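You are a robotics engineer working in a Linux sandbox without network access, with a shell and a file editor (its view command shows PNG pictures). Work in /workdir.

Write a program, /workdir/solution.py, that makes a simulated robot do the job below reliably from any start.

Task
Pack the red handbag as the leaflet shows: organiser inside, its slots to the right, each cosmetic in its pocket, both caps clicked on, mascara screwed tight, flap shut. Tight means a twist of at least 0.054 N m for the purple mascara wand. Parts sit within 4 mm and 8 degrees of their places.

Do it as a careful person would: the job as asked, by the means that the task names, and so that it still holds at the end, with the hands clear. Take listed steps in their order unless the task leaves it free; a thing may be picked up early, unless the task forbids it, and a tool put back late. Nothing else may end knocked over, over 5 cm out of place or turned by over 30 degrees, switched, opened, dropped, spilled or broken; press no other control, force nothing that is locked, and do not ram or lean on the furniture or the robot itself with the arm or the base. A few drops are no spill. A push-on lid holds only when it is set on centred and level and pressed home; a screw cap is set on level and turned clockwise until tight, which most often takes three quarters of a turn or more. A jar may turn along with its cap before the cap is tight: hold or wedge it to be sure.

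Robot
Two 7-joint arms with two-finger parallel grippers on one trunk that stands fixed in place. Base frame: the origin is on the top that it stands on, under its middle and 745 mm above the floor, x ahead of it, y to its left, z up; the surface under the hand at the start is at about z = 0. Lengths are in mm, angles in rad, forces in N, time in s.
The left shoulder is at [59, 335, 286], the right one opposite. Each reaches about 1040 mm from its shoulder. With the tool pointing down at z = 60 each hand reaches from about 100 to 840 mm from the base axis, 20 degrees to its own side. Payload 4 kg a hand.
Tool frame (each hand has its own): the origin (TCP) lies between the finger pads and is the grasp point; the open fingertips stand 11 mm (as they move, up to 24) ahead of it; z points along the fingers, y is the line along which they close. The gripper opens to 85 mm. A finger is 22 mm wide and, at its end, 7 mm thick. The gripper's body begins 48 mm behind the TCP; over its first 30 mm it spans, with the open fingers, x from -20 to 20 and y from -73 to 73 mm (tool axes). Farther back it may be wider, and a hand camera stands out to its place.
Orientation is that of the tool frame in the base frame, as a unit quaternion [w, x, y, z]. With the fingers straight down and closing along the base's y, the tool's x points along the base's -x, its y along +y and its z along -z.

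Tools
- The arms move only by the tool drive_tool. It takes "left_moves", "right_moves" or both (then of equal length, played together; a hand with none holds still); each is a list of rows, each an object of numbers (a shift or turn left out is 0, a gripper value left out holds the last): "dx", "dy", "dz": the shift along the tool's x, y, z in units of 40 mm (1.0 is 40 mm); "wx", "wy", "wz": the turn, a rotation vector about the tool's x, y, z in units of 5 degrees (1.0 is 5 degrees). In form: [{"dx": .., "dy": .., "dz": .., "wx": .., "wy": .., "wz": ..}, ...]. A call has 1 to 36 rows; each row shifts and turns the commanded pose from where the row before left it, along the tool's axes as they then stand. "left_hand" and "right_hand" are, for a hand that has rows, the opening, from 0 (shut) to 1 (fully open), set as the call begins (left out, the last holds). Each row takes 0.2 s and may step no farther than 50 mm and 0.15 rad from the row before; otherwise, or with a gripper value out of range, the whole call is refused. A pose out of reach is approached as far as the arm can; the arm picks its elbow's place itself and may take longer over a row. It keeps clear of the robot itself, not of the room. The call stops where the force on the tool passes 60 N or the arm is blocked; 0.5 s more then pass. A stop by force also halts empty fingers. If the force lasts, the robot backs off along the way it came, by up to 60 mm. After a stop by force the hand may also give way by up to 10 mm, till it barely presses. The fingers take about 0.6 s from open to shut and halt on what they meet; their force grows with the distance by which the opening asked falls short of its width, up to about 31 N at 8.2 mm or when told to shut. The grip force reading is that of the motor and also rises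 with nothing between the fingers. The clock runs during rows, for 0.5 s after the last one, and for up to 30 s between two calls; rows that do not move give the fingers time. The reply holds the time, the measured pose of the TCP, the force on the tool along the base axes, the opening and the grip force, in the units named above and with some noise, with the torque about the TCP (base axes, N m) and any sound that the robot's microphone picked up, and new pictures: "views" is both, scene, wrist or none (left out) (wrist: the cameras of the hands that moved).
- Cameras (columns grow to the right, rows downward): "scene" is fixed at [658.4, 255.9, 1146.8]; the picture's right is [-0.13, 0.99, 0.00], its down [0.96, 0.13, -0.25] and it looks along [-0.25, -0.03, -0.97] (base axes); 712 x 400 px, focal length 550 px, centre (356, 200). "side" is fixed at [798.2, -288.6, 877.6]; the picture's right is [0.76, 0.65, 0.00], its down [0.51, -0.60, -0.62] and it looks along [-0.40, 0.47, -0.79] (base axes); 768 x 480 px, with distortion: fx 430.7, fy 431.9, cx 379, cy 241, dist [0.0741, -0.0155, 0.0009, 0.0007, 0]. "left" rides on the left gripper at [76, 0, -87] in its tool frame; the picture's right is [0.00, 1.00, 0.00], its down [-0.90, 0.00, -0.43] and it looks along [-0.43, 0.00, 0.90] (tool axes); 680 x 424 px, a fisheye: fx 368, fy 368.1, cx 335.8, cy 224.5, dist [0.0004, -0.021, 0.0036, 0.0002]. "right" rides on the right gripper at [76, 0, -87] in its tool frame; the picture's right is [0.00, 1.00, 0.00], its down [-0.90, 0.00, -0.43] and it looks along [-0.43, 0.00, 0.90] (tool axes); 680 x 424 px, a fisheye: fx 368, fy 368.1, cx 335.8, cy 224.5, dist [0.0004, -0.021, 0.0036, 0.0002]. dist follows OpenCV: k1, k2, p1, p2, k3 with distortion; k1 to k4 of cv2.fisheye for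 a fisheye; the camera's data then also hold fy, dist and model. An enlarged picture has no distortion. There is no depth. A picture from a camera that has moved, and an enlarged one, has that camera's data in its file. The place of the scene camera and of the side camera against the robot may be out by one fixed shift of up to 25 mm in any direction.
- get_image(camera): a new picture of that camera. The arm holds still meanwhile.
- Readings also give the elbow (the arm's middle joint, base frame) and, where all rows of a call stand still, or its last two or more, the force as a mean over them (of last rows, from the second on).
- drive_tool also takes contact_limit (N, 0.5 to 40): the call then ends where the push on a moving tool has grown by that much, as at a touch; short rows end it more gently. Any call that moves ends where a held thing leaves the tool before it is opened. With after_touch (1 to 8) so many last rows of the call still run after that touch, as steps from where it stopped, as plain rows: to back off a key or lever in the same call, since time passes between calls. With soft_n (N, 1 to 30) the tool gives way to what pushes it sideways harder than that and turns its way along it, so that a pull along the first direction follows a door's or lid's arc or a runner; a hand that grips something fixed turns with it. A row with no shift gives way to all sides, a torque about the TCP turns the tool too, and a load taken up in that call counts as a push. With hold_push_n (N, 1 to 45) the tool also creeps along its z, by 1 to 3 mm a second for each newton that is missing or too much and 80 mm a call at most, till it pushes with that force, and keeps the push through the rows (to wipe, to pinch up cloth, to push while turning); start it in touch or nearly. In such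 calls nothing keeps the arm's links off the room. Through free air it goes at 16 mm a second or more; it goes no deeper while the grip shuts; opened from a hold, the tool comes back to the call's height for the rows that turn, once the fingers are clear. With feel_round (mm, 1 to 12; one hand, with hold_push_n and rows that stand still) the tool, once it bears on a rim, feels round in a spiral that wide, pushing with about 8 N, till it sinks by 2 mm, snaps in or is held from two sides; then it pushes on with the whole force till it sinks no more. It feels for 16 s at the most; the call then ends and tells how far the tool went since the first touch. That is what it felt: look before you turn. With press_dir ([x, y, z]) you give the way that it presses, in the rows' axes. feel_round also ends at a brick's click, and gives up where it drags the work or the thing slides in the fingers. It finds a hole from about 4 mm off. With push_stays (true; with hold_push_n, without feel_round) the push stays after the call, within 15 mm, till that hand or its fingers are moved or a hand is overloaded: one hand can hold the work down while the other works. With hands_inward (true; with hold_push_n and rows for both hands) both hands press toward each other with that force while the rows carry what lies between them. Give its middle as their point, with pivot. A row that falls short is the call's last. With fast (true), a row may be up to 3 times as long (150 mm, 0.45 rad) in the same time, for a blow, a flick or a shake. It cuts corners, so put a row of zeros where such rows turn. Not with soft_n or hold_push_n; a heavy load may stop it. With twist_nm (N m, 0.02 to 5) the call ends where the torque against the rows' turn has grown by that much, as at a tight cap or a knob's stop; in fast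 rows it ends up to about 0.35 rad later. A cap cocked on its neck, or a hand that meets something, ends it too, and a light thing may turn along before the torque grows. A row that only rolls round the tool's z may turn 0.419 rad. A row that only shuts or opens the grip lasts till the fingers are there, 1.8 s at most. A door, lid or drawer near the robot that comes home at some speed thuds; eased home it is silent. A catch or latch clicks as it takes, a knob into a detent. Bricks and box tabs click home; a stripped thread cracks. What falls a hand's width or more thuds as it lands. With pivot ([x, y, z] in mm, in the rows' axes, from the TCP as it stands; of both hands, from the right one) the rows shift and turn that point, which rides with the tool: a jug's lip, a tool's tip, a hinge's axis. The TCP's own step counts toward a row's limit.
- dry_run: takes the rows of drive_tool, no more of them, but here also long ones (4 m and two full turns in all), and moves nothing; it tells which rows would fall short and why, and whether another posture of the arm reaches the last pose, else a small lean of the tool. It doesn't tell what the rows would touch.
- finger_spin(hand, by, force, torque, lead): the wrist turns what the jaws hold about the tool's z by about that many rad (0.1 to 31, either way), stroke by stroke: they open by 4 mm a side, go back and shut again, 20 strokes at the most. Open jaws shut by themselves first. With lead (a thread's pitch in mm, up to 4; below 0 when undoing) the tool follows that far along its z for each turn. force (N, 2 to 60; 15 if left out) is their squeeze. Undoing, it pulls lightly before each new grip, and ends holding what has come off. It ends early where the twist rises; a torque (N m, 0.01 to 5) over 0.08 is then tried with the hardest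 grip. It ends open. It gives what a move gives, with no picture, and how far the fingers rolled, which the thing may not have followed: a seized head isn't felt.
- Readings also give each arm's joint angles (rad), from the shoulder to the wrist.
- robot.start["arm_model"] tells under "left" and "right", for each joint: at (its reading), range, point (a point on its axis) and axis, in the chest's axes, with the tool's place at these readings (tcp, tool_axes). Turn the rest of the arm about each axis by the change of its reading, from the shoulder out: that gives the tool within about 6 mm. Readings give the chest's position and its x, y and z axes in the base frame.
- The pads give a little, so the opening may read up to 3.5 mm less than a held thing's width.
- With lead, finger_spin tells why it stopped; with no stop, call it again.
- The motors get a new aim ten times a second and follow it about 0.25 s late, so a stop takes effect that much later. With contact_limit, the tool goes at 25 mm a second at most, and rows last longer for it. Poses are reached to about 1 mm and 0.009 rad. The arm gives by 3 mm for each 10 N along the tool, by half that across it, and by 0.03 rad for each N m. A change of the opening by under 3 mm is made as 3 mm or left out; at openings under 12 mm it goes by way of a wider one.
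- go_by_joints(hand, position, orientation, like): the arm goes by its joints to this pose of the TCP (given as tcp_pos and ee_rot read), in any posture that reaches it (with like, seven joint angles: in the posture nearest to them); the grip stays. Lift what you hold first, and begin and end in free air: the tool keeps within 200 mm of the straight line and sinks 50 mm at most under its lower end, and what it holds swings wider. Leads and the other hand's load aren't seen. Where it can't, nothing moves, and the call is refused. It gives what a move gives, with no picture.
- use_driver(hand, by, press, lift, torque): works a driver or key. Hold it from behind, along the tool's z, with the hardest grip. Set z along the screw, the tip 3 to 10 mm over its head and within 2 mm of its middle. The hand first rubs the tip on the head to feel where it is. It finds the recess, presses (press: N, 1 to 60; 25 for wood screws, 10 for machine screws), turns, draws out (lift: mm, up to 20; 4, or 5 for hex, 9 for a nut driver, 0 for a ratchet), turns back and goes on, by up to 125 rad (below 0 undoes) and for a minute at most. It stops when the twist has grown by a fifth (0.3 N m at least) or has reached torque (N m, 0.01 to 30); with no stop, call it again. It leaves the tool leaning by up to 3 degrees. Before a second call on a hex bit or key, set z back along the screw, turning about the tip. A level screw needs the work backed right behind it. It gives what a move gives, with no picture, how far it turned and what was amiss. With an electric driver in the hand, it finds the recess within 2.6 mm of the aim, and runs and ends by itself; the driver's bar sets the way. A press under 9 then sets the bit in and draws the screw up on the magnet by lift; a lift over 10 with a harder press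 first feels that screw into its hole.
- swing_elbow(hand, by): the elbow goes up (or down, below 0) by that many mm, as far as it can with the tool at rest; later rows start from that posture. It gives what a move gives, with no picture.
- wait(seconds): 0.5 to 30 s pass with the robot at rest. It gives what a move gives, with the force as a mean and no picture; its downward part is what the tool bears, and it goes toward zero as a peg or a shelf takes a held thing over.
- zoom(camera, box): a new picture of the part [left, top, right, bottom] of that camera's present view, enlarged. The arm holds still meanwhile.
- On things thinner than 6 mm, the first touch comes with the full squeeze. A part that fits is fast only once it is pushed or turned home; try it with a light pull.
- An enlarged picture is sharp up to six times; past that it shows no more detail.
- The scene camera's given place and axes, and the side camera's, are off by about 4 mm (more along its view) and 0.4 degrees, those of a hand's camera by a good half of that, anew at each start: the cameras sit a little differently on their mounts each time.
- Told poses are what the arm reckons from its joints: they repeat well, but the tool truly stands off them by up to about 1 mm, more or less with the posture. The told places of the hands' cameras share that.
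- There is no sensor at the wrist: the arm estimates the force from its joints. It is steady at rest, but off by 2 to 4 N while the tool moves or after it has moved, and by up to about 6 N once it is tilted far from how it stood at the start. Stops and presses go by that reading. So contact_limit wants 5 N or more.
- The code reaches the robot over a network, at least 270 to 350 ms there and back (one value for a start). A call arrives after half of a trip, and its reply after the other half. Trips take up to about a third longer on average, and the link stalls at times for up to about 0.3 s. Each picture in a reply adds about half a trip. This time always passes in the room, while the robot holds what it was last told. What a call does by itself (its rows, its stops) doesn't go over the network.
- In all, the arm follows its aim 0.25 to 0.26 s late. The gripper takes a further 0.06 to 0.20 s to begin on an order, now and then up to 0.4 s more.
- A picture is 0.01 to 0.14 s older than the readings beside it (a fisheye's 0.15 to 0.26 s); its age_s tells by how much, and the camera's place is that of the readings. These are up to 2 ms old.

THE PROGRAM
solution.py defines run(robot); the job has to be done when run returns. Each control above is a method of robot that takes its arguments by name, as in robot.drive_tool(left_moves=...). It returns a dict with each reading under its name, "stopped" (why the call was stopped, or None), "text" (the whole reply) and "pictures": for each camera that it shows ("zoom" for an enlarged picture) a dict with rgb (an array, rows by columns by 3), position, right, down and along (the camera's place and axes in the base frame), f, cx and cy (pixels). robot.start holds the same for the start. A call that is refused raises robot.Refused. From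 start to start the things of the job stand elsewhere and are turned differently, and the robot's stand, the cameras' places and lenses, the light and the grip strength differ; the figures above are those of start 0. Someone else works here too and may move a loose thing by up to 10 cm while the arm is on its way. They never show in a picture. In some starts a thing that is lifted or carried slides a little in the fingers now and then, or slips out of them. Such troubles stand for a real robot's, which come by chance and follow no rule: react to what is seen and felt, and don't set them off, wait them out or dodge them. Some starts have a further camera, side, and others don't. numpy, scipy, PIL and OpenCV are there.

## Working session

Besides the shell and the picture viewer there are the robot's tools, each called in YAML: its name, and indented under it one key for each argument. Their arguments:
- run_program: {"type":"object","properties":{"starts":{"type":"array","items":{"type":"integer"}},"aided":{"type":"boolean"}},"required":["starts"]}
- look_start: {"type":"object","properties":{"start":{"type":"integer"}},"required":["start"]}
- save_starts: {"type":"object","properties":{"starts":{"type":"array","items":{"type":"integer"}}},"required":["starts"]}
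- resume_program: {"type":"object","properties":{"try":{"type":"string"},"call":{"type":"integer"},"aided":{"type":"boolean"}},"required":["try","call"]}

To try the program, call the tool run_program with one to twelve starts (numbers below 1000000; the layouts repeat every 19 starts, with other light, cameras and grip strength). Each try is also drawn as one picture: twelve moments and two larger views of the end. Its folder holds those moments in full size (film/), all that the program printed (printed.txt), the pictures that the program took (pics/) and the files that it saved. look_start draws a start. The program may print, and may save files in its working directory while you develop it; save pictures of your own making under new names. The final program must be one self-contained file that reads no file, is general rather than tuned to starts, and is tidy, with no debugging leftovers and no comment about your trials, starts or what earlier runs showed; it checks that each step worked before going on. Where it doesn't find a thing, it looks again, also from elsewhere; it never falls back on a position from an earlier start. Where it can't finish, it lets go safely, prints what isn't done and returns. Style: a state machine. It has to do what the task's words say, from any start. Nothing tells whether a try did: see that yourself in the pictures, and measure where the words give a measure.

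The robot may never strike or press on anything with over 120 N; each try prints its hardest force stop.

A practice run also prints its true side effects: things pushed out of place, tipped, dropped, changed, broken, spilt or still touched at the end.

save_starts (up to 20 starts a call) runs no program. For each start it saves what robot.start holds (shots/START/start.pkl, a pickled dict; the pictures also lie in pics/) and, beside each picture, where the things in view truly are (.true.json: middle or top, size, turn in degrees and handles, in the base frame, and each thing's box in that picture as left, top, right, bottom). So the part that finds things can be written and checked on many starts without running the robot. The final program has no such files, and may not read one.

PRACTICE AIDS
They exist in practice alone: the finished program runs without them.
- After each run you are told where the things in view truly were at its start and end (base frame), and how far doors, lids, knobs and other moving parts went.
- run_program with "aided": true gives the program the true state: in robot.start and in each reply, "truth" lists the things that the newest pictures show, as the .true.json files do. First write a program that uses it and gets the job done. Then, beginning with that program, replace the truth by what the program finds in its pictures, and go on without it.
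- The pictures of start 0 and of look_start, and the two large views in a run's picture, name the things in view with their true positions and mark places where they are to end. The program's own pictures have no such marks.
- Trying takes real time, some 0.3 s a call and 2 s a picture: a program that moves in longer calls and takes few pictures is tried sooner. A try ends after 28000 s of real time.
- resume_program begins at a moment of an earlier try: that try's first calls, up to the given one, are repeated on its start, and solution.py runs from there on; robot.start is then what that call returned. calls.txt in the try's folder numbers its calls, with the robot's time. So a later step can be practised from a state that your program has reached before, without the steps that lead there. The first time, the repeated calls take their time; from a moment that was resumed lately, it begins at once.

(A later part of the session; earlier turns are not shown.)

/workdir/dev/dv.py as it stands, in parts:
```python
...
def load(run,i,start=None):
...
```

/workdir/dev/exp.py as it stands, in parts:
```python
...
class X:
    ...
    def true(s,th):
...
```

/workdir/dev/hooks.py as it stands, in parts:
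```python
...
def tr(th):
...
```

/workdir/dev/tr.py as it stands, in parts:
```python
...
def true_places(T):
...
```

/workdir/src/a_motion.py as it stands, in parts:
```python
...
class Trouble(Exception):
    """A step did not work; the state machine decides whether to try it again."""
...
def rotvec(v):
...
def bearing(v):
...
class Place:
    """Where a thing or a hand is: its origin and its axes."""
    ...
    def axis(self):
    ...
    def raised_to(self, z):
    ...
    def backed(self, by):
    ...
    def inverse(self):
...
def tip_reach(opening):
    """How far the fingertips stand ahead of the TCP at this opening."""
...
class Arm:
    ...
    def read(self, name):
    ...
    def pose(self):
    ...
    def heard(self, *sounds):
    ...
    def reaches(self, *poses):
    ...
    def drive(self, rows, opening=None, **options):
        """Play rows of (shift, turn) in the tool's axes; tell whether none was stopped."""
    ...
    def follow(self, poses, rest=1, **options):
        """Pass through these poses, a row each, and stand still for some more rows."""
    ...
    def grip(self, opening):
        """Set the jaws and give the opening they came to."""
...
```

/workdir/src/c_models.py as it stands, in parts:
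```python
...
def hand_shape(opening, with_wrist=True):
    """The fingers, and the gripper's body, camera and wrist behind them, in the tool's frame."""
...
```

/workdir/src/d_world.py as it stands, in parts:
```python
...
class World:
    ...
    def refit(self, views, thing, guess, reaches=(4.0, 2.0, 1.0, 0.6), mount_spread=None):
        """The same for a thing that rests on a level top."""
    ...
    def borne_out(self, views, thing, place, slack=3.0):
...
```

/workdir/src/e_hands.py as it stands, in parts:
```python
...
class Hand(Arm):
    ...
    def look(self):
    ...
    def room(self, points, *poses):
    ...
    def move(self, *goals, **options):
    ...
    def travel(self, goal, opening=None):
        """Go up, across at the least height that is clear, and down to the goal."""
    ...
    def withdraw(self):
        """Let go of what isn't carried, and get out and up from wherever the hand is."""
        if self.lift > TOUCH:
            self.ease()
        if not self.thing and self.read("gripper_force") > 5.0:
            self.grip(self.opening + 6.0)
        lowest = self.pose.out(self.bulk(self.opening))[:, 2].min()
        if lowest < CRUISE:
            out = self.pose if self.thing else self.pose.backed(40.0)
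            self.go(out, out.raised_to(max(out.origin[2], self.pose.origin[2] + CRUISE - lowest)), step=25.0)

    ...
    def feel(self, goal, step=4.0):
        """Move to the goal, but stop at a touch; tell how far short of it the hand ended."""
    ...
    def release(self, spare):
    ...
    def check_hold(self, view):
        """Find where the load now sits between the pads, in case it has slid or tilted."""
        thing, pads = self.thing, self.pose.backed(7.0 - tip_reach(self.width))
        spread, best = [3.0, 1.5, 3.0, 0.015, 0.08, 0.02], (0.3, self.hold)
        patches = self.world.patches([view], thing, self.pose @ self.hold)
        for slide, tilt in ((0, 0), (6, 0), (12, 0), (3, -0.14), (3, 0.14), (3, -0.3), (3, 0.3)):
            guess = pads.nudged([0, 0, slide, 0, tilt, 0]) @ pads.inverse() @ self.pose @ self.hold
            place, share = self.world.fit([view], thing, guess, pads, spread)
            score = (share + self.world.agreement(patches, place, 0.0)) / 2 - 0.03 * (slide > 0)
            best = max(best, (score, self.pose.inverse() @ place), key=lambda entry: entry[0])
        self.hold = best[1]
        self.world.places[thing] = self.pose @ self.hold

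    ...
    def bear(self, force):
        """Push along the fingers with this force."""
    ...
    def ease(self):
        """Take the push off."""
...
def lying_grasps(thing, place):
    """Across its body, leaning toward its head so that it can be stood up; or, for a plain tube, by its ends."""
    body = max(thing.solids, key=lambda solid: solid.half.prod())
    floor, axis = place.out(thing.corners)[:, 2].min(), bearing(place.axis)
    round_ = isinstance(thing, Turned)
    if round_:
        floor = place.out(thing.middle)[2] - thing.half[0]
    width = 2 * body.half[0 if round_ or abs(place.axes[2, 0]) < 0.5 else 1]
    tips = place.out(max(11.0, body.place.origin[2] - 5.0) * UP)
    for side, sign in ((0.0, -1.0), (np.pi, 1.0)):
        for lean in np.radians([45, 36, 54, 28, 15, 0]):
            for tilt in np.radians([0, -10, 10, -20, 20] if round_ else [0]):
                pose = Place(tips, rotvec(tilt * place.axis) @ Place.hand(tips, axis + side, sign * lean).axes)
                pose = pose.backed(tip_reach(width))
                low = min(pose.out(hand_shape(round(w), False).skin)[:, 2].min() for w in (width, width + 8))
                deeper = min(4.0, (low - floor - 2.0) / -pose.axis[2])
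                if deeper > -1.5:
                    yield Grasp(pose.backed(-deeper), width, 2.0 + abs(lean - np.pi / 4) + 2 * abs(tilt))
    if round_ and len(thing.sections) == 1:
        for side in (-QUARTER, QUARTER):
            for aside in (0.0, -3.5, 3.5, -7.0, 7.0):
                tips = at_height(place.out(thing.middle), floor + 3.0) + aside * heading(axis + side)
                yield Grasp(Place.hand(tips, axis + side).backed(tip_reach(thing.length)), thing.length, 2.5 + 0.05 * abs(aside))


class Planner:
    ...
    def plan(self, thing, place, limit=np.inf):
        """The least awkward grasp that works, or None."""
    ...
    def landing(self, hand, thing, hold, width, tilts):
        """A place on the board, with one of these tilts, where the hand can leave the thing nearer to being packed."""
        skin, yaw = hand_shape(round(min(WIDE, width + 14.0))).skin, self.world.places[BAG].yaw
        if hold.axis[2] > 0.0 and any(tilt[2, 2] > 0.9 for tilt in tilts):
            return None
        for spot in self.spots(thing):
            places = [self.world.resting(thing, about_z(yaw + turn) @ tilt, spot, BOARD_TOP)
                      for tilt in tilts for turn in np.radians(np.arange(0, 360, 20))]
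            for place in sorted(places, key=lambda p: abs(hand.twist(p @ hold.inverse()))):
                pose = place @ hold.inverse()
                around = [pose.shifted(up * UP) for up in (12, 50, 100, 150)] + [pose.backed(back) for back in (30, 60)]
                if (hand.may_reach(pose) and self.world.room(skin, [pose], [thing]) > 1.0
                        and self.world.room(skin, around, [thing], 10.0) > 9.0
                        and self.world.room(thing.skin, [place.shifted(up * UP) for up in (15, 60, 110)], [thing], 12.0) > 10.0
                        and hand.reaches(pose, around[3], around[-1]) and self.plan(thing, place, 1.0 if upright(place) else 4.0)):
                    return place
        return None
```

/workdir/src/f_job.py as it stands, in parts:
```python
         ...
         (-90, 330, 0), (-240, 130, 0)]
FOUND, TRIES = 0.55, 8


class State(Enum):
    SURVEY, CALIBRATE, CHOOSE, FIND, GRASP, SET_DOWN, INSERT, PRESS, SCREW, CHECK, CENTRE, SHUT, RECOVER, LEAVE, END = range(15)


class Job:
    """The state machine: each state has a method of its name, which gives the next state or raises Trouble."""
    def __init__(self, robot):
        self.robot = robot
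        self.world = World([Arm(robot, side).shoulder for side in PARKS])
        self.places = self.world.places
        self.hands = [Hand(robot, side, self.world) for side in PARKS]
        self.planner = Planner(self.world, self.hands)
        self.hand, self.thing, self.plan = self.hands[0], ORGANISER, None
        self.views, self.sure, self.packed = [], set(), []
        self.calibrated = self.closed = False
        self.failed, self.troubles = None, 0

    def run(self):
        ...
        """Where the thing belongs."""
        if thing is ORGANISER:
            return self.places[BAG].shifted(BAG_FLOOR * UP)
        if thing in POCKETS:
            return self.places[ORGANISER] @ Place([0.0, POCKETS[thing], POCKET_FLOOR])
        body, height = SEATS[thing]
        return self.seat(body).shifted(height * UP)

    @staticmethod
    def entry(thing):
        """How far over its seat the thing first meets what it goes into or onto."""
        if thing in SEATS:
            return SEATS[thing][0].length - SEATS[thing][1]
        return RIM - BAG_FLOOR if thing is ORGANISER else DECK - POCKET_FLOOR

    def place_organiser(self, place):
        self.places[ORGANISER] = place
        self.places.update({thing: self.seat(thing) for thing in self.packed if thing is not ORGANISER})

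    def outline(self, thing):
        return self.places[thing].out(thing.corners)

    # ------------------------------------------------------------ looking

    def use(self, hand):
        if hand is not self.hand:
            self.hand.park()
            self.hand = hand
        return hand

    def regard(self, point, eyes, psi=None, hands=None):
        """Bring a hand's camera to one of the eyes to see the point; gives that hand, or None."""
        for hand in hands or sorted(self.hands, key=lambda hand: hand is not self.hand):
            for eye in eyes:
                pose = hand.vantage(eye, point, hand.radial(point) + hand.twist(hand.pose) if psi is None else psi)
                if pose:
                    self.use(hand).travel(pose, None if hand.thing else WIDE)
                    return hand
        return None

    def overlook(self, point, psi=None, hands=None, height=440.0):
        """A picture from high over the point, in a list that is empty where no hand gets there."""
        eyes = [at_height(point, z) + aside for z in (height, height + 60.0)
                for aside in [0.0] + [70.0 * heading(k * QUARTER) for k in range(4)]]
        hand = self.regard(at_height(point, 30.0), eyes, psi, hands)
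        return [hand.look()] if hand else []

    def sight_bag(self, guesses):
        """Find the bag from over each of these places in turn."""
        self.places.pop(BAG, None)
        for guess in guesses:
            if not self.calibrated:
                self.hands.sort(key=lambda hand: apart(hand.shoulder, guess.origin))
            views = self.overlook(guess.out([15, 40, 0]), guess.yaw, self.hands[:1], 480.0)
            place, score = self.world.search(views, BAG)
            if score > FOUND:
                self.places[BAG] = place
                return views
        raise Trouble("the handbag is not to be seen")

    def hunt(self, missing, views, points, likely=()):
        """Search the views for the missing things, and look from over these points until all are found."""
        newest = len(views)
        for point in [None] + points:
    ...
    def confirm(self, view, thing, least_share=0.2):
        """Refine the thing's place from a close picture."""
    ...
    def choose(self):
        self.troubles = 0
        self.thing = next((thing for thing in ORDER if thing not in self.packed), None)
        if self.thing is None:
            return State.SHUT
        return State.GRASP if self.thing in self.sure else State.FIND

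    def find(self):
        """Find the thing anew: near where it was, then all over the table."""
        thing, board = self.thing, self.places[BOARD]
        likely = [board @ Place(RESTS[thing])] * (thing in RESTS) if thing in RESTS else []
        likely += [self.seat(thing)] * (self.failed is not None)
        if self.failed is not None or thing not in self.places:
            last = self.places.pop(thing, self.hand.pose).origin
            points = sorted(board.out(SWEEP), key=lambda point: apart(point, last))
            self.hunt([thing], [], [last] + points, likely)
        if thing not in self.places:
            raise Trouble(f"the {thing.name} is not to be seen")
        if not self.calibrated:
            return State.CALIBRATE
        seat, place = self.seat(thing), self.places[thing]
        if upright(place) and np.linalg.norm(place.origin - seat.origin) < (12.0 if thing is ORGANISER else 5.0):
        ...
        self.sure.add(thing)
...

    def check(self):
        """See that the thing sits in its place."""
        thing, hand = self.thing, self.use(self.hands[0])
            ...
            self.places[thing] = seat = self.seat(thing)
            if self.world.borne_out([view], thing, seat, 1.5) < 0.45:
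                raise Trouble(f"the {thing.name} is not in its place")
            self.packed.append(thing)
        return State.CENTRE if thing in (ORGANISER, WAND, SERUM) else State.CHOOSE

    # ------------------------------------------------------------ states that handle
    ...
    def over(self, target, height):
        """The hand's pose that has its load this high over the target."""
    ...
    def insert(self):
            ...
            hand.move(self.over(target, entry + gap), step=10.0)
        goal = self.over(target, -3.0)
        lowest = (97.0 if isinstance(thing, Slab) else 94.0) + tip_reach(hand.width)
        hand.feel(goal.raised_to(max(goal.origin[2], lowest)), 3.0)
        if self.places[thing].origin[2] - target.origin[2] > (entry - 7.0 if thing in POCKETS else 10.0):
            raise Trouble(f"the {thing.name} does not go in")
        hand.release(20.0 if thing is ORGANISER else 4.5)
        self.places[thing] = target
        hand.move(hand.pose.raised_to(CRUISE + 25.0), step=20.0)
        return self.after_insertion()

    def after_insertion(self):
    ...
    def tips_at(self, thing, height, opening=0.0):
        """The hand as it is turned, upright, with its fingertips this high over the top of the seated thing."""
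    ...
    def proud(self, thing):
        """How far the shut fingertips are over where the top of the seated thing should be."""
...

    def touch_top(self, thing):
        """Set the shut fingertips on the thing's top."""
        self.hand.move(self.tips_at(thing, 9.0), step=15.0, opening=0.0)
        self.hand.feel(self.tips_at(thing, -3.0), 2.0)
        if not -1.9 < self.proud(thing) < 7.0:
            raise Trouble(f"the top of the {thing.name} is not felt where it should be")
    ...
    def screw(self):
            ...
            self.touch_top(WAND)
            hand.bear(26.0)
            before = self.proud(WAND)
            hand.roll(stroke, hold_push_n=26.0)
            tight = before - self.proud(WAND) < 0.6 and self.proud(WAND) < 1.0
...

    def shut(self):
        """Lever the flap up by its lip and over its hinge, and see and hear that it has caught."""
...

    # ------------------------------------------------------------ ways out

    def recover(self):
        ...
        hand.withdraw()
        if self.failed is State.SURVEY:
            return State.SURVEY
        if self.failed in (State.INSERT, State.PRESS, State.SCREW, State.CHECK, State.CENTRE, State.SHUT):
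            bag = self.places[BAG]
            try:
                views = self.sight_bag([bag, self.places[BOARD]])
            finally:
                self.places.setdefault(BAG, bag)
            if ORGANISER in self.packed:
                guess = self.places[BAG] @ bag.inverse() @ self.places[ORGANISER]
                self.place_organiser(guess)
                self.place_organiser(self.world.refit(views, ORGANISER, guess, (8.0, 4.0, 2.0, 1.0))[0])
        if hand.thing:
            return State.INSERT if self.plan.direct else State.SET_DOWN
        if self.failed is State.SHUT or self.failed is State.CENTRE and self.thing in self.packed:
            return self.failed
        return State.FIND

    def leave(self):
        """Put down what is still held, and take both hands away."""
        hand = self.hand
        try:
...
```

resume_program:
  try: "runs/027_start17"
  call: 236
  aided: true

```text
start 17: the program ran to its end; ended at 488 s after 2 calls; force stops 0; side effects: bag blusher is still touched; evening bag lid is still touched; picture: runs/029_start17/film.png
truly, at the start (base frame, mm): red handbag middle [348.0, 287.0, 80.0], turned 89.0 degrees; beige organiser middle [240.0, 30.0, 72.0], turned 89.0 degrees; gold lipstick middle [359.0, -43.0, 46.0], turned 89.0 degrees; purple mascara middle [360.0, 27.0, 41.0], turned 89.0 degrees; teal perfume spray middle [361.0, 97.0, 50.0], turned 89.0 degrees; orange serum bottle middle [411.0, 486.0, 69.0], turned 89.0 degrees; pink highlighter carton middle [301.0, 507.0, 46.0], turned 89.0 degrees; black blusher compact middle [302.0, 587.0, 40.0], turned 89.0 degrees; gold lipstick cap middle [439.0, -44.0, 31.0], turned 89.0 degrees; purple mascara wand middle [440.0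, 26.0, 70.0], turned 89.0 degrees; teal perfume cap middle [441.0, 96.0, 35.0], turned 89.0 degrees; steel wand stand middle [440.0, 26.0, 49.0], turned 89.0 degrees; red handbag flap middle [238.0, 288.0, 163.0], turned to 172.0 degrees (shut 0.0, open 172.0); white work board middle [338.0, 287.0, 11.0], turned 89.0 degrees
truly, at the end (base frame, mm): red handbag middle [350.0, 286.0, 79.0], turned 89.0 degrees; beige organiser middle [352.0, 286.0, 78.0], turned 89.0 degrees; purple mascara middle [352.0, 221.0, 66.0], turned -15.0 degrees; teal perfume spray middle [352.0, 255.0, 75.0], turned 90.0 degrees; orange serum bottle middle [411.0, 486.0, 68.0], turned 89.0 degrees; pink highlighter carton middle [301.0, 507.0, 46.0], turned 89.0 degrees; black blusher compact middle [353.0, 388.0, 81.0], turned 88.0 degrees; gold lipstick cap middle [350.0, 189.0, 90.0], turned 121.0 degrees; purple mascara wand middle [352.0, 221.0, 90.0], turned -51.0 degrees; teal perfume cap middle [352.0, 255.0, 108.0], turned 90.0 degrees; white work board middle [338.0, 287.0, 11.0], turned 89.0 degrees; red handbag flap middle [240.0, 288.0, 163.0], turned to 172.0 degrees (shut 0.0, open 172.0); steel wand stand middle [440.0, 26.0, 49.0], turned 89.0 degrees
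truly, parts that move: red handbag flap turns from 0 (shut) to 172 (open) degrees: 172 at the start, 172 to 172 on the way, 172 at the end
[350.9 384.6 130.2]

left_gripper_force: 21.8
left_joint angles: [1.93, -0.688, 1.803, 2.264, 0.827, 0.887, 0.946]
left_elbow: [164.9, 571.2, 615.0]
right_tcp_pos: [300.0, -419.8, 379.8]
right_ee_rot: [0.0, 0.989, -0.149, 0.0]
right_contact_force: [-0.7, 0.4, 0.7]
right_mean force: [-0.67, 0.4, 0.65]
right_moment: [-0.03, -0.22, 0.15]
right_opening: 85.3
right_gripper_force: 0.0
right_joint angles: [-0.33, -0.138, 0.03, 1.751, 0.003, 1.529, 0.059]
right_elbow: [4.0, -316.1, 703.1]
left joints allow a turn about the tool's z of: [2.793, -4.887]
the left tool went since the first touch: [2.4, 1.0, 0.0]
chest position: [0.0, -0.1, 285.8]
chest axes: [[1.0, 0.0, 0.0001], [0.0, 1.0, 0.0001], [-0.0001, -0.0001, 1.0]]
[352.9 385.2 119.4] None
{'name': 'black blusher compact', 'centre': [353.0, 388.0, 81.0], 'size': [12.0, 44.0, 60.0], 'yaw': 88.0, 'tilt': 3, 'foot_top_z': [51.0, 112.0]} {'name': 'beige organiser', 'centre': [352.0, 286.0, 78.0], 'size': [232.0, 66.0, 100.0], 'yaw': 89.0, 'tilt': 0, 'foot_top_z': [28.0, 128.0]}
```

```bash
cd /workdir && python3 - <<'E'
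def sub(p,a,b,n=1):
    s=open(p).read(); assert s.count(a)>=1,(p,a); open(p,'w').write(s.replace(a,b,n))
def between(p,a,b,new):
    s=open(p).read(); i=s.index(a); j=s.index(b,i); open(p,'w').write(s[:i]+new+s[j:])
F='src/f_job.py'; H='src/e_hands.py'
sub(F,'''    SURVEY, CALIBRATE, CHOOSE, FIND, GRASP, SET_DOWN, INSERT, PRESS, SCREW, CHECK, CENTRE, SHUT, RECOVER, LEAVE, END = range(15)''',
'''    (SURVEY, CALIBRATE, CHOOSE, FIND, GRASP, SET_DOWN, INSERT, PRESS, SCREW, CHECK, CENTRE, SHUT, LATCH, RECOVER, LEAVE,
     END) = range(16)''')
sub(F,'self.calibrated = self.closed = False','self.calibrated = self.clicked = self.closed = False')
sub(F,'''        self.troubles = 0
        self.thing = next(''','''        self.failed, self.troubles = None, 0
        self.thing = next(''')
sub(F,'''[board @ Place(RESTS[thing])] * (thing in RESTS) if thing in RESTS else []''','''[board @ Place(RESTS[thing])] if thing in RESTS else []''')
sub(F,'''            if self.world.borne_out([view], thing, seat, 1.5) < 0.45:
                raise Trouble(f"the {thing.name} is not in its place")
''','''            if self.world.borne_out([view], thing, seat, 1.5) < 0.45:
                hand.grip(0.0)
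                self.touch_top(thing, 2.0)
                hand.withdraw()
''')
sub(F,'''"""See that the thing sits in its place."""''','''"""See that the thing sits in its place, or feel for its top where the picture leaves a doubt."""''')
between(F,'        goal = self.over(target, -3.0)','        hand.release(20.0','''        goal = self.over(target, -3.0)
        lowest = (100.0 if thing is COMPACT else 94.0) + tip_reach(hand.width)
        hand.feel(goal.raised_to(max(goal.origin[2], lowest)), 3.0)
        deep_enough = target.origin[2] + (entry - 5.0 if thing in POCKETS else 10.0)
        if self.places[thing].origin[2] > deep_enough and thing is not ORGANISER:
            hand.drive([np.zeros(6)] * 3, hold_push_n=8.0, feel_round=3.0)
            hand.ease()
        if self.places[thing].origin[2] > deep_enough:
            raise Trouble(f"the {thing.name} does not go in")
''')
sub(F,'''    def touch_top(self, thing):
        """Set the shut fingertips on the thing's top."""
        self.hand.move(self.tips_at(thing, 9.0), step=15.0, opening=0.0)''','''    def touch_top(self, thing, most=7.0):
        """Set the shut fingertips on the thing's top, which may stand proud by this much."""
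        self.hand.move(self.tips_at(thing, 9.0), step=15.0, opening=0.0)''')
sub(F,'self.proud(thing) < 7.0:','self.proud(thing) < most:')
sub(F,'hand.bear(26.0)','hand.bear(SCREW_PUSH)'); sub(F,'hold_push_n=26.0','hold_push_n=SCREW_PUSH')
sub(F,'FOUND, TRIES = 0.55, 8','''FOUND, TRIES = 0.55, 8
# Under this push the tube's foot holds against more than the twist that seats the wand.
SCREW_PUSH = 32.0''')
between(F,'    def shut(self):','    # ------------------------------------------------------------ ways out','''    @staticmethod
    def flap_path(aside):
        """The hand's poses, in the bag's frame, that lever the flap up by its lip and tip it over its hinge."""
        path = []
        for angle in np.radians(np.arange(176, 73, -2)):
            along, down = FLAP_LONG + 11.0 * abs(np.cos(angle)), np.interp(np.degrees(angle), [55, 90, 172], [62, 44, 26])
            path.append(Place.hand(HINGE + rotvec([0, -angle, 0]) @ [along, aside, -down], 0.0).backed(tip_reach(50.0)))
        return [path[0].backed(90.0), path[0].backed(55.0)] + path

    def shut(self):
        ways = [(hand, self.flap_path(aside)) for hand in self.hands for aside in (0.0, -70.0, 70.0)]
        ways = [(hand, path) for hand, path in ways if hand.reaches(*[self.places[BAG] @ pose for pose in path[::9] + path[2:3]])
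                and self.world.room(hand_shape(50).skin, [self.places[BAG] @ pose for pose in path[:3]], [BAG]) > 12.0]
        if not ways:
            raise Trouble("no hand can get behind the flap")
        hand, path = ways[self.troubles % len(ways)]
        self.use(hand).travel(self.places[BAG] @ path[0], 50.0)
        self.confirm(hand.look(), BAG)
        path = [self.places[BAG] @ pose for pose in path]
        hand.move(path[1])
        if hand.feel(path[2], 5.0) > 3.0:
            raise Trouble("the fingers met something behind the flap")
        hand.follow(path[3:], rest=8)
        self.clicked = hand.heard("click")
        hand.move(hand.pose.raised_to(330.0))
        return State.LATCH

    def latch(self):
        """See that the flap is down; unless its catch was heard to take, press it and feel that it is home."""
        views = self.overlook(self.places[BAG].origin, self.places[BAG].yaw)
        bag = self.places.pop(BAG)
        down = self.world.borne_out(views, SHUT_BAG, bag, 10.0) > max(0.6, self.world.borne_out(views, BAG, bag, 10.0))
        self.places[BAG] = bag
        if not down:
            raise Trouble("the flap is not down")
        if not self.clicked:
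            top = bag @ Place.hand([25.0, 0.0, HINGE[2] + 2.5 + tip_reach(0.0)], 0.0)
            self.hand.travel(top.backed(45.0), 0.0)
            self.hand.feel(top.backed(-3.0), 3.0)
            self.hand.bear(15.0)
            home = self.hand.heard("click") or abs(self.hand.pose.origin[2] - top.origin[2]) < 2.0
            self.hand.withdraw()
            if not home:
                raise Trouble("the flap has not caught")
        self.closed = True
        return State.LEAVE

''')
between(F,'        if self.failed is State.SURVEY:','    def leave(self):','''        if self.failed is State.SURVEY:
            return State.SURVEY
        if self.failed is State.SHUT:
            return State.LATCH
        if self.failed in (State.INSERT, State.PRESS, State.SCREW, State.CHECK, State.CENTRE, State.LATCH):
            bag = self.places[BAG]
            try:
                views = self.sight_bag([bag, self.places[BOARD]])
            finally:
                self.places.setdefault(BAG, bag)
            if ORGANISER in self.packed:
                guess = self.places[BAG] @ bag.inverse() @ self.places[ORGANISER]
                self.place_organiser(guess)
                self.place_organiser(self.world.refit(views, ORGANISER, guess, (8.0, 4.0, 2.0, 1.0))[0])
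        if hand.thing:
            return State.INSERT if self.plan.direct else State.SET_DOWN
        if self.failed is State.LATCH:
            return State.SHUT
        return State.CENTRE if self.failed is State.CENTRE and self.thing in self.packed else State.FIND

''')
sub(F,'ways[self.troubles % len(ways)]','ways[self.troubles // 2 % len(ways)]')
sub(H,'if not self.thing and self.read("gripper_force") > 5.0:','if not self.thing and self.read("gripper_force") > 5.0 and self.opening > 2.0:')
sub(H,'''        spread, best = [3.0, 1.5, 3.0, 0.015, 0.08, 0.02], (0.3, self.hold)
''','''        firm, loose = [1.0, 1.0, 1.0, 0.01, 0.015, 0.01], [3.0, 1.5, 3.0, 0.015, 0.08, 0.02]
        best = (0.3, self.hold)
''')
sub(H,'''((0, 0), (6, 0), (12, 0),''','''((0, 0), (2, 0), (6, 0), (12, 0),''')
sub(H,'guess, pads, spread)','guess, pads, loose if slide else firm)')
sub(H,'''    floor, axis = place.out(thing.corners)[:, 2].min(), bearing(place.axis)
    round_ = isinstance(thing, Turned)
    if round_:
        floor = place.out(thing.middle)[2] - thing.half[0]
''','''    round_, axis = isinstance(thing, Turned), bearing(place.axis)
    floor = place.out(thing.middle)[2] - thing.half[0] if round_ else place.out(thing.corners)[:, 2].min()
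''')
sub(H,'''2.0 + abs(lean - np.pi / 4) + 2 * abs(tilt))''','''2.0 + abs(lean - np.pi / 4) + 2 * abs(tilt),
                                thing is WAND and lean > 0.7 and tilt == 0)''')
sub(H,'''        if hold.axis[2] > 0.0 and any(tilt[2, 2] > 0.9 for tilt in tilts):''','''        if (hold.axis[2] > 0.0 or thing is WAND) and any(tilt[2, 2] > 0.9 for tilt in tilts):''')
E
cat > solution.py <<'E'
exec(open('/workdir/dev/hooks.py').read())
run=dev_run
E
cat > /tmp/p2.py <<'E'
exec(open('/workdir/dev/tr.py').read())
import json
class R:
    class Refused(Exception): pass
for s in range(19):
    r=R(); r.start=pickle.load(open('/workdir/shots/%d/start.pkl'%s,'rb')); J=Job(r); T={}
    for f in glob.glob('/workdir/shots/%d/pics/*.true.json'%s):
        d=json.load(open(f))
        for t in (d if isinstance(d,list) else d.get('things',d)): T[t['name']]=t
    B=true_places(T)[BAG]; o=[]
    for h in J.hands:
        for a in (0.,-70.,70.):
            path=[B@p for p in J.flap_path(a)]
            o.append('%s%d:%d/%.0f'%(h.side[0],a,h.reaches(*(path[::9]+path[2:3])),J.world.room(hand_shape(50).skin,path[:3])))
    print(s,B.origin[:2],*o)
E
python3 /tmp/p2.py
```

```text
0 [355. 292.] l0:0/30 l-70:1/30 l70:0/30 r0:0/30 r-70:1/30 r70:0/30
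1 [374. 303.] l0:0/30 l-70:1/30 l70:1/30 r0:0/30 r-70:1/30 r70:0/30
2 [366. 314.] l0:0/30 l-70:1/30 l70:0/30 r0:0/30 r-70:1/30 r70:0/30
3 [346. 328.] l0:0/25 l-70:0/30 l70:0/30 r0:0/25 r-70:1/30 r70:0/30
4 [343. 327.] l0:0/20 l-70:0/30 l70:0/30 r0:0/20 r-70:1/30 r70:0/30
5 [368. 296.] l0:0/30 l-70:1/30 l70:0/30 r0:0/30 r-70:1/30 r70:0/30
6 [347. 312.] l0:0/27 l-70:0/30 l70:0/30 r0:0/27 r-70:1/30 r70:0/30
7 [355. 301.] l0:0/30 l-70:0/30 l70:0/30 r0:0/30 r-70:1/30 r70:0/30
8 [343. 310.] l0:0/23 l-70:0/30 l70:0/30 r0:0/23 r-70:1/30 r70:0/30
9 [313. 305.] l0:0/-3 l-70:0/30 l70:0/1 r0:0/-3 r-70:1/30 r70:0/1
10 [437. 191.] l0:1/30 l-70:1/30 l70:1/30 r0:0/30 r-70:1/30 r70:0/30
11 [337. 303.] l0:0/18 l-70:0/30 l70:0/30 r0:0/18 r-70:1/30 r70:0/30
12 [360. 290.] l0:0/30 l-70:1/30 l70:0/30 r0:0/30 r-70:1/30 r70:0/30
13 [360. 290.] l0:0/30 l-70:1/30 l70:0/30 r0:0/30 r-70:1/30 r70:0/30
14 [376. 329.] l0:0/30 l-70:1/30 l70:1/30 r0:0/30 r-70:1/30 r70:0/30
15 [315. 307.] l0:0/-2 l-70:0/30 l70:0/-3 r0:0/-2 r-70:1/30 r70:0/-3
16 [355. 291.] l0:0/30 l-70:1/30 l70:0/30 r0:0/30 r-70:1/30 r70:0/30
17 [348. 287.] l0:0/30 l-70:1/30 l70:0/27 r0:0/30 r-70:1/30 r70:0/27
18 [360. 290.] l0:0/30 l-70:1/30 l70:0/30 r0:0/30 r-70:1/30 r70:0/30
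```

run_program:
  starts: [0,4,9,10,5,13]
  aided: true

```text
start 0: the program ran to its end; ended at 667 s after 348 calls; force stops 0; side effects: none; picture: runs/030_start0/film.png
truly, at the start (base frame, mm): red handbag middle [355.0, 292.0, 80.0], turned 90.0 degrees; beige organiser middle [251.0, 34.0, 72.0], turned 90.0 degrees; gold lipstick middle [371.0, -38.0, 46.0], turned 90.0 degrees; purple mascara middle [371.0, 32.0, 41.0], turned 90.0 degrees; teal perfume spray middle [523.0, 239.0, 40.0], turned 43.0 degrees; orange serum bottle middle [415.0, 493.0, 69.0], turned 90.0 degrees; pink highlighter carton middle [305.0, 512.0, 46.0], turned 90.0 degrees; black blusher compact middle [305.0, 592.0, 40.0], turned 90.0 degrees; gold lipstick cap middle [463.0, -108.0, 10.0], turned 120.0 degrees; purple mascara wand middle [451.0, 33.0, 70.0], turned 90.0 degrees; teal perfume cap middle [451.0, 103.0, 35.0], turned 90.0 degrees; steel wand stand middle [451.0, 33.0, 49.0], turned 90.0 degrees; red handbag flap middle [245.0, 292.0, 163.0], turned to 172.0 degrees (shut 0.0, open 172.0); white work board middle [345.0, 292.0, 11.0], turned 90.0 degrees; handbag leaflet middle [40.0, 615.0, 133.0], turned 81.0 degrees
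truly, at the end (base frame, mm): red handbag middle [356.0, 293.0, 80.0], turned 90.0 degrees; beige organiser middle [358.0, 294.0, 78.0], turned 89.0 degrees; gold lipstick middle [357.0, 198.0, 71.0], turned 124.0 degrees; purple mascara middle [357.0, 230.0, 66.0], turned -13.0 degrees; teal perfume spray middle [358.0, 263.0, 75.0], turned 41.0 degrees; orange serum bottle middle [359.0, 327.0, 82.0], turned 89.0 degrees; pink highlighter carton middle [359.0, 363.0, 71.0], turned 90.0 degrees; black blusher compact middle [359.0, 394.0, 65.0], turned 89.0 degrees; gold lipstick cap middle [357.0, 198.0, 90.0], turned -60.0 degrees; purple mascara wand middle [357.0, 230.0, 91.0], turned -50.0 degrees; teal perfume cap middle [358.0, 263.0, 108.0], turned 90.0 degrees; red handbag flap middle [246.0, 293.0, 163.0], turned to 172.0 degrees (shut 0.0, open 172.0)
truly, parts that move: red handbag flap turns from 0 (shut) to 172 (open) degrees: 172 at the start, 172 to 172 on the way, 172 at the end
centre: the organiser is no longer where it was
centre: the organiser is no longer where it was
shut: the handbag is no longer where it was
latch: the flap is not down
shut: the handbag is no longer where it was
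latch: the flap is not down
shut: the handbag is no longer where it was
latch: the flap is not down
shut: the handbag is no longer where it was
latch: the flap is not down
Not done: flap.

start 4: the program ran to its end; ended at 715 s after 380 calls; force stops 0; side effects: none; picture: runs/030_start4/film.png
truly, at the start (base frame, mm): red handbag middle [343.0, 327.0, 80.0], turned 88.0 degrees; beige organiser middle [230.0, 73.0, 72.0], turned 88.0 degrees; gold lipstick middle [546.0, 50.0, 9.0], turned 87.0 degrees; purple mascara middle [350.0, 67.0, 41.0], turned 88.0 degrees; teal perfume spray middle [352.0, 137.0, 50.0], turned 88.0 degrees; orange serum bottle middle [410.0, 525.0, 69.0], turned 88.0 degrees; pink highlighter carton middle [301.0, 549.0, 46.0], turned 88.0 degrees; black blusher compact middle [303.0, 629.0, 40.0], turned 88.0 degrees; gold lipstick cap middle [530.0, -73.0, 10.0], turned -127.0 degrees; purple mascara wand middle [430.0, 64.0, 70.0], turned 88.0 degrees; teal perfume cap middle [432.0, 134.0, 35.0], turned 88.0 degrees; red handbag flap middle [233.0, 331.0, 163.0], turned to 172.0 degrees (shut 0.0, open 172.0); steel wand stand middle [430.0, 64.0, 49.0], turned 88.0 degrees; white work board middle [333.0, 328.0, 11.0], turned 88.0 degrees
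truly, at the end (base frame, mm): red handbag middle [344.0, 327.0, 80.0], turned 88.0 degrees; beige organiser middle [345.0, 328.0, 78.0], turned 88.0 degrees; gold lipstick middle [341.0, 232.0, 71.0], turned -110.0 degrees; purple mascara middle [342.0, 264.0, 66.0], turned -40.0 degrees; teal perfume spray middle [344.0, 296.0, 75.0], turned 88.0 degrees; orange serum bottle middle [347.0, 361.0, 82.0], turned 88.0 degrees; pink highlighter carton middle [348.0, 397.0, 71.0], turned 88.0 degrees; black blusher compact middle [349.0, 428.0, 65.0], turned 88.0 degrees; gold lipstick cap middle [341.0, 232.0, 90.0], turned -25.0 degrees; purple mascara wand middle [342.0, 264.0, 91.0], turned -52.0 degrees; teal perfume cap middle [344.0, 296.0, 108.0], turned 38.0 degrees; red handbag flap middle [234.0, 331.0, 163.0], turned to 172.0 degrees (shut 0.0, open 172.0)
truly, parts that move: red handbag flap turns from 0 (shut) to 172 (open) degrees: 172 at the start, 172 to 172 on the way, 172 at the end
grasp: the perfume cap is not between the fingers
centre: the organiser is no longer where it was
centre: the organiser is no longer where it was
centre: the organiser is no longer where it was
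centre: the organiser is no longer where it was
centre: the organiser is no longer where it was
centre: the organiser is no longer where it was
centre: the organiser is no longer where it was
centre: the organiser is no longer where it was
Not done: flap.

start 9: the program ran to its end; ended at 694 s after 370 calls; force stops 0; side effects: none; picture: runs/030_start9/film.png
truly, at the start (base frame, mm): red handbag middle [313.0, 305.0, 80.0], turned 89.0 degrees; beige organiser middle [201.0, 49.0, 72.0], turned 89.0 degrees; gold lipstick middle [320.0, -25.0, 46.0], turned 89.0 degrees; purple mascara middle [321.0, 45.0, 41.0], turned 89.0 degrees; teal perfume spray middle [323.0, 115.0, 50.0], turned 89.0 degrees; orange serum bottle middle [374.0, 504.0, 69.0], turned 89.0 degrees; pink highlighter carton middle [265.0, 526.0, 46.0], turned 89.0 degrees; black blusher compact middle [266.0, 606.0, 40.0], turned 89.0 degrees; gold lipstick cap middle [454.0, -90.0, 9.0], turned -81.0 degrees; purple mascara wand middle [401.0, 43.0, 70.0], turned 89.0 degrees; teal perfume cap middle [403.0, 113.0, 35.0], turned 89.0 degrees; red handbag flap middle [203.0, 308.0, 163.0], turned to 172.0 degrees (shut 0.0, open 172.0); white work board middle [301.0, 305.0, 11.0], turned 89.0 degrees; steel wand stand middle [401.0, 43.0, 49.0], turned 89.0 degrees
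truly, at the end (base frame, mm): red handbag middle [314.0, 306.0, 80.0], turned 89.0 degrees; beige organiser middle [315.0, 308.0, 78.0], turned 88.0 degrees; gold lipstick middle [313.0, 212.0, 71.0], turned 122.0 degrees; purple mascara middle [314.0, 245.0, 66.0], turned -12.0 degrees; teal perfume spray middle [315.0, 277.0, 75.0], turned 89.0 degrees; orange serum bottle middle [317.0, 341.0, 82.0], turned 97.0 degrees; pink highlighter carton middle [318.0, 378.0, 71.0], turned 89.0 degrees; black blusher compact middle [318.0, 409.0, 65.0], turned 88.0 degrees; gold lipstick cap middle [313.0, 212.0, 90.0], turned -20.0 degrees; purple mascara wand middle [314.0, 245.0, 91.0], turned -51.0 degrees; teal perfume cap middle [315.0, 277.0, 109.0], turned 88.0 degrees; red handbag flap middle [204.0, 309.0, 163.0], turned to 172.0 degrees (shut 0.0, open 172.0)
truly, parts that move: red handbag flap turns from 0 (shut) to 172 (open) degrees: 172 at the start, 172 to 172 on the way, 172 at the end
centre: the organiser is no longer where it was
centre: the organiser is no longer where it was
centre: the organiser is no longer where it was
centre: the organiser is no longer where it was
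centre: the organiser is no longer where it was
centre: the organiser is no longer where it was
centre: the organiser is no longer where it was
centre: the organiser is no longer where it was
Not done: flap.

start 10: the program ran to its end; ended at 173 s after 75 calls; force stops 0; side effects: none; picture: runs/030_start10/film.png
truly, at the start (base frame, mm): red handbag middle [437.0, 191.0, 80.0], turned 44.0 degrees; beige organiser middle [178.0, 87.0, 72.0], turned 44.0 degrees; gold lipstick middle [210.0, -49.0, 46.0], turned 44.0 degrees; purple mascara middle [260.0, -1.0, 41.0], turned 44.0 degrees; teal perfume spray middle [300.0, 313.0, 40.0], turned -170.0 degrees; orange serum bottle middle [622.0, 287.0, 69.0], turned 44.0 degrees; pink highlighter carton middle [560.0, 380.0, 46.0], turned 44.0 degrees; black blusher compact middle [617.0, 435.0, 40.0], turned 44.0 degrees; gold lipstick cap middle [265.0, -107.0, 31.0], turned 44.0 degrees; purple mascara wand middle [316.0, -58.0, 70.0], turned 44.0 degrees; teal perfume cap middle [366.0, -10.0, 35.0], turned 44.0 degrees; red handbag flap middle [360.0, 270.0, 163.0], turned to 172.0 degrees (shut 0.0, open 172.0); handbag leaflet middle [289.0, 597.0, 133.0], turned 50.0 degrees; steel wand stand middle [316.0, -58.0, 49.0], turned 44.0 degrees; white work board middle [430.0, 198.0, 11.0], turned 44.0 degrees
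truly, at the end (base frame, mm): red handbag middle [437.0, 191.0, 80.0], turned 44.0 degrees; beige organiser middle [178.0, 87.0, 72.0], turned 44.0 degrees; gold lipstick middle [210.0, -49.0, 46.0], turned 44.0 degrees; purple mascara middle [260.0, -1.0, 41.0], turned 44.0 degrees; teal perfume spray middle [300.0, 313.0, 40.0], turned -170.0 degrees; orange serum bottle middle [622.0, 287.0, 69.0], turned 44.0 degrees; pink highlighter carton middle [560.0, 380.0, 46.0], turned 44.0 degrees; black blusher compact middle [617.0, 435.0, 40.0], turned 44.0 degrees; gold lipstick cap middle [265.0, -107.0, 31.0], turned 44.0 degrees; purple mascara wand middle [316.0, -58.0, 70.0], turned 44.0 degrees; teal perfume cap middle [366.0, -10.0, 35.0], turned 44.0 degrees; handbag leaflet middle [289.0, 597.0, 133.0], turned 50.0 degrees; red handbag flap middle [360.0, 270.0, 163.0], turned to 172.0 degrees (shut 0.0, open 172.0)
truly, parts that move: red handbag flap turns from 0 (shut) to 172 (open) degrees: 172 at the start, 172 to 172 on the way, 172 at the end
survey: the left hand was stopped on its way
survey: the left hand was stopped on its way
survey: the left hand was stopped on its way
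survey: the left hand was stopped on its way
survey: the left hand was stopped on its way
survey: the left hand was stopped on its way
survey: the left hand was stopped on its way
survey: the left hand was stopped on its way
Not done: organiser, perfume, mascara, lipstick, perfume cap, lipstick cap, mascara wand, blusher compact, highlighter carton, serum, flap.

start 5: the program ran to its end; ended at 110 s after 53 calls; force stops 0; side effects: none; picture: runs/030_start5/film.png
truly, at the start (base frame, mm): red handbag middle [368.0, 296.0, 80.0], turned 91.0 degrees; beige organiser middle [270.0, 36.0, 72.0], turned 91.0 degrees; gold lipstick middle [192.0, 40.0, 36.0], turned -35.0 degrees; purple mascara middle [390.0, 37.0, 41.0], turned 91.0 degrees; teal perfume spray middle [138.0, 142.0, 11.0], turned 78.0 degrees; orange serum bottle middle [423.0, 498.0, 69.0], turned 91.0 degrees; pink highlighter carton middle [312.0, 515.0, 46.0], turned 91.0 degrees; black blusher compact middle [310.0, 595.0, 40.0], turned 91.0 degrees; gold lipstick cap middle [472.0, -31.0, 31.0], turned 91.0 degrees; purple mascara wand middle [470.0, 39.0, 70.0], turned 91.0 degrees; teal perfume cap middle [468.0, 109.0, 35.0], turned 91.0 degrees; steel wand stand middle [470.0, 39.0, 49.0], turned 91.0 degrees; red handbag flap middle [258.0, 293.0, 163.0], turned to 172.0 degrees (shut 0.0, open 172.0); white work board middle [358.0, 296.0, 11.0], turned 91.0 degrees
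truly, at the end (base frame, mm): red handbag middle [368.0, 296.0, 80.0], turned 91.0 degrees; beige organiser middle [369.0, 298.0, 78.0], turned 91.0 degrees; gold lipstick middle [192.0, 40.0, 36.0], turned -35.0 degrees; purple mascara middle [390.0, 37.0, 41.0], turned 91.0 degrees; teal perfume spray middle [138.0, 142.0, 11.0], turned 78.0 degrees; orange serum bottle middle [423.0, 498.0, 69.0], turned 91.0 degrees; pink highlighter carton middle [312.0, 515.0, 46.0], turned 91.0 degrees; black blusher compact middle [310.0, 595.0, 40.0], turned 91.0 degrees; gold lipstick cap middle [472.0, -31.0, 31.0], turned 91.0 degrees; purple mascara wand middle [470.0, 39.0, 70.0], turned 91.0 degrees; teal perfume cap middle [468.0, 109.0, 35.0], turned 91.0 degrees; red handbag flap middle [258.0, 293.0, 163.0], turned to 172.0 degrees (shut 0.0, open 172.0)
truly, parts that move: red handbag flap turns from 0 (shut) to 172 (open) degrees: 172 at the start, 172 to 172 on the way, 172 at the end
find: the left hand was stopped on its way
find: the left hand was stopped on its way
find: the left hand was stopped on its way
find: the left hand was stopped on its way
find: the left hand was stopped on its way
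find: the left hand was stopped on its way
find: the left hand was stopped on its way
find: the left hand was stopped on its way
Not done: perfume, mascara, lipstick, perfume cap, lipstick cap, mascara wand, blusher compact, highlighter carton, serum, flap.

start 13: the program ran to its end; ended at 257 s after 130 calls; force stops 0; side effects: none; picture: runs/030_start13/film.png
truly, at the start (base frame, mm): red handbag middle [360.0, 290.0, 80.0], turned 90.0 degrees; beige organiser middle [255.0, 32.0, 72.0], turned 90.0 degrees; gold lipstick middle [472.0, -101.0, 36.0], turned 47.0 degrees; purple mascara middle [375.0, 30.0, 41.0], turned 90.0 degrees; teal perfume spray middle [177.0, 55.0, 40.0], turned -115.0 degrees; orange serum bottle middle [420.0, 490.0, 69.0], turned 90.0 degrees; pink highlighter carton middle [310.0, 510.0, 46.0], turned 90.0 degrees; black blusher compact middle [310.0, 590.0, 40.0], turned 90.0 degrees; gold lipstick cap middle [525.0, -61.0, 9.0], turned 6.0 degrees; purple mascara wand middle [455.0, 30.0, 70.0], turned 90.0 degrees; teal perfume cap middle [455.0, 100.0, 35.0], turned 90.0 degrees; red handbag flap middle [250.0, 290.0, 163.0], turned to 172.0 degrees (shut 0.0, open 172.0); steel wand stand middle [455.0, 30.0, 49.0], turned 90.0 degrees; white work board middle [350.0, 290.0, 11.0], turned 90.0 degrees
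truly, at the end (base frame, mm): red handbag middle [360.0, 290.0, 80.0], turned 90.0 degrees; beige organiser middle [361.0, 293.0, 78.0], turned 90.0 degrees; gold lipstick middle [472.0, -101.0, 36.0], turned 47.0 degrees; purple mascara middle [375.0, 30.0, 41.0], turned 90.0 degrees; teal perfume spray middle [361.0, 271.0, 98.0], turned -113.0 degrees; orange serum bottle middle [420.0, 490.0, 69.0], turned 90.0 degrees; pink highlighter carton middle [310.0, 510.0, 46.0], turned 90.0 degrees; black blusher compact middle [310.0, 590.0, 40.0], turned 90.0 degrees; gold lipstick cap middle [525.0, -61.0, 9.0], turned 6.0 degrees; purple mascara wand middle [455.0, 30.0, 70.0], turned 90.0 degrees; teal perfume cap middle [455.0, 100.0, 35.0], turned 90.0 degrees; red handbag flap middle [250.0, 290.0, 163.0], turned to 172.0 degrees (shut 0.0, open 172.0)
truly, parts that move: red handbag flap turns from 0 (shut) to 172 (open) degrees: 172 at the start, 172 to 172 on the way, 172 at the end
grasp: the organiser is no longer where it was
check: the top of the perfume is not felt where it should be
find: the perfume is not to be seen
find: the left hand was stopped on its way
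find: the left hand was stopped on its way
find: the left hand was stopped on its way
find: the left hand was stopped on its way
find: the left hand was stopped on its way
find: the left hand was stopped on its way
Not done: perfume, mascara, lipstick, perfume cap, lipstick cap, mascara wand, blusher compact, highlighter carton, serum, flap.
```

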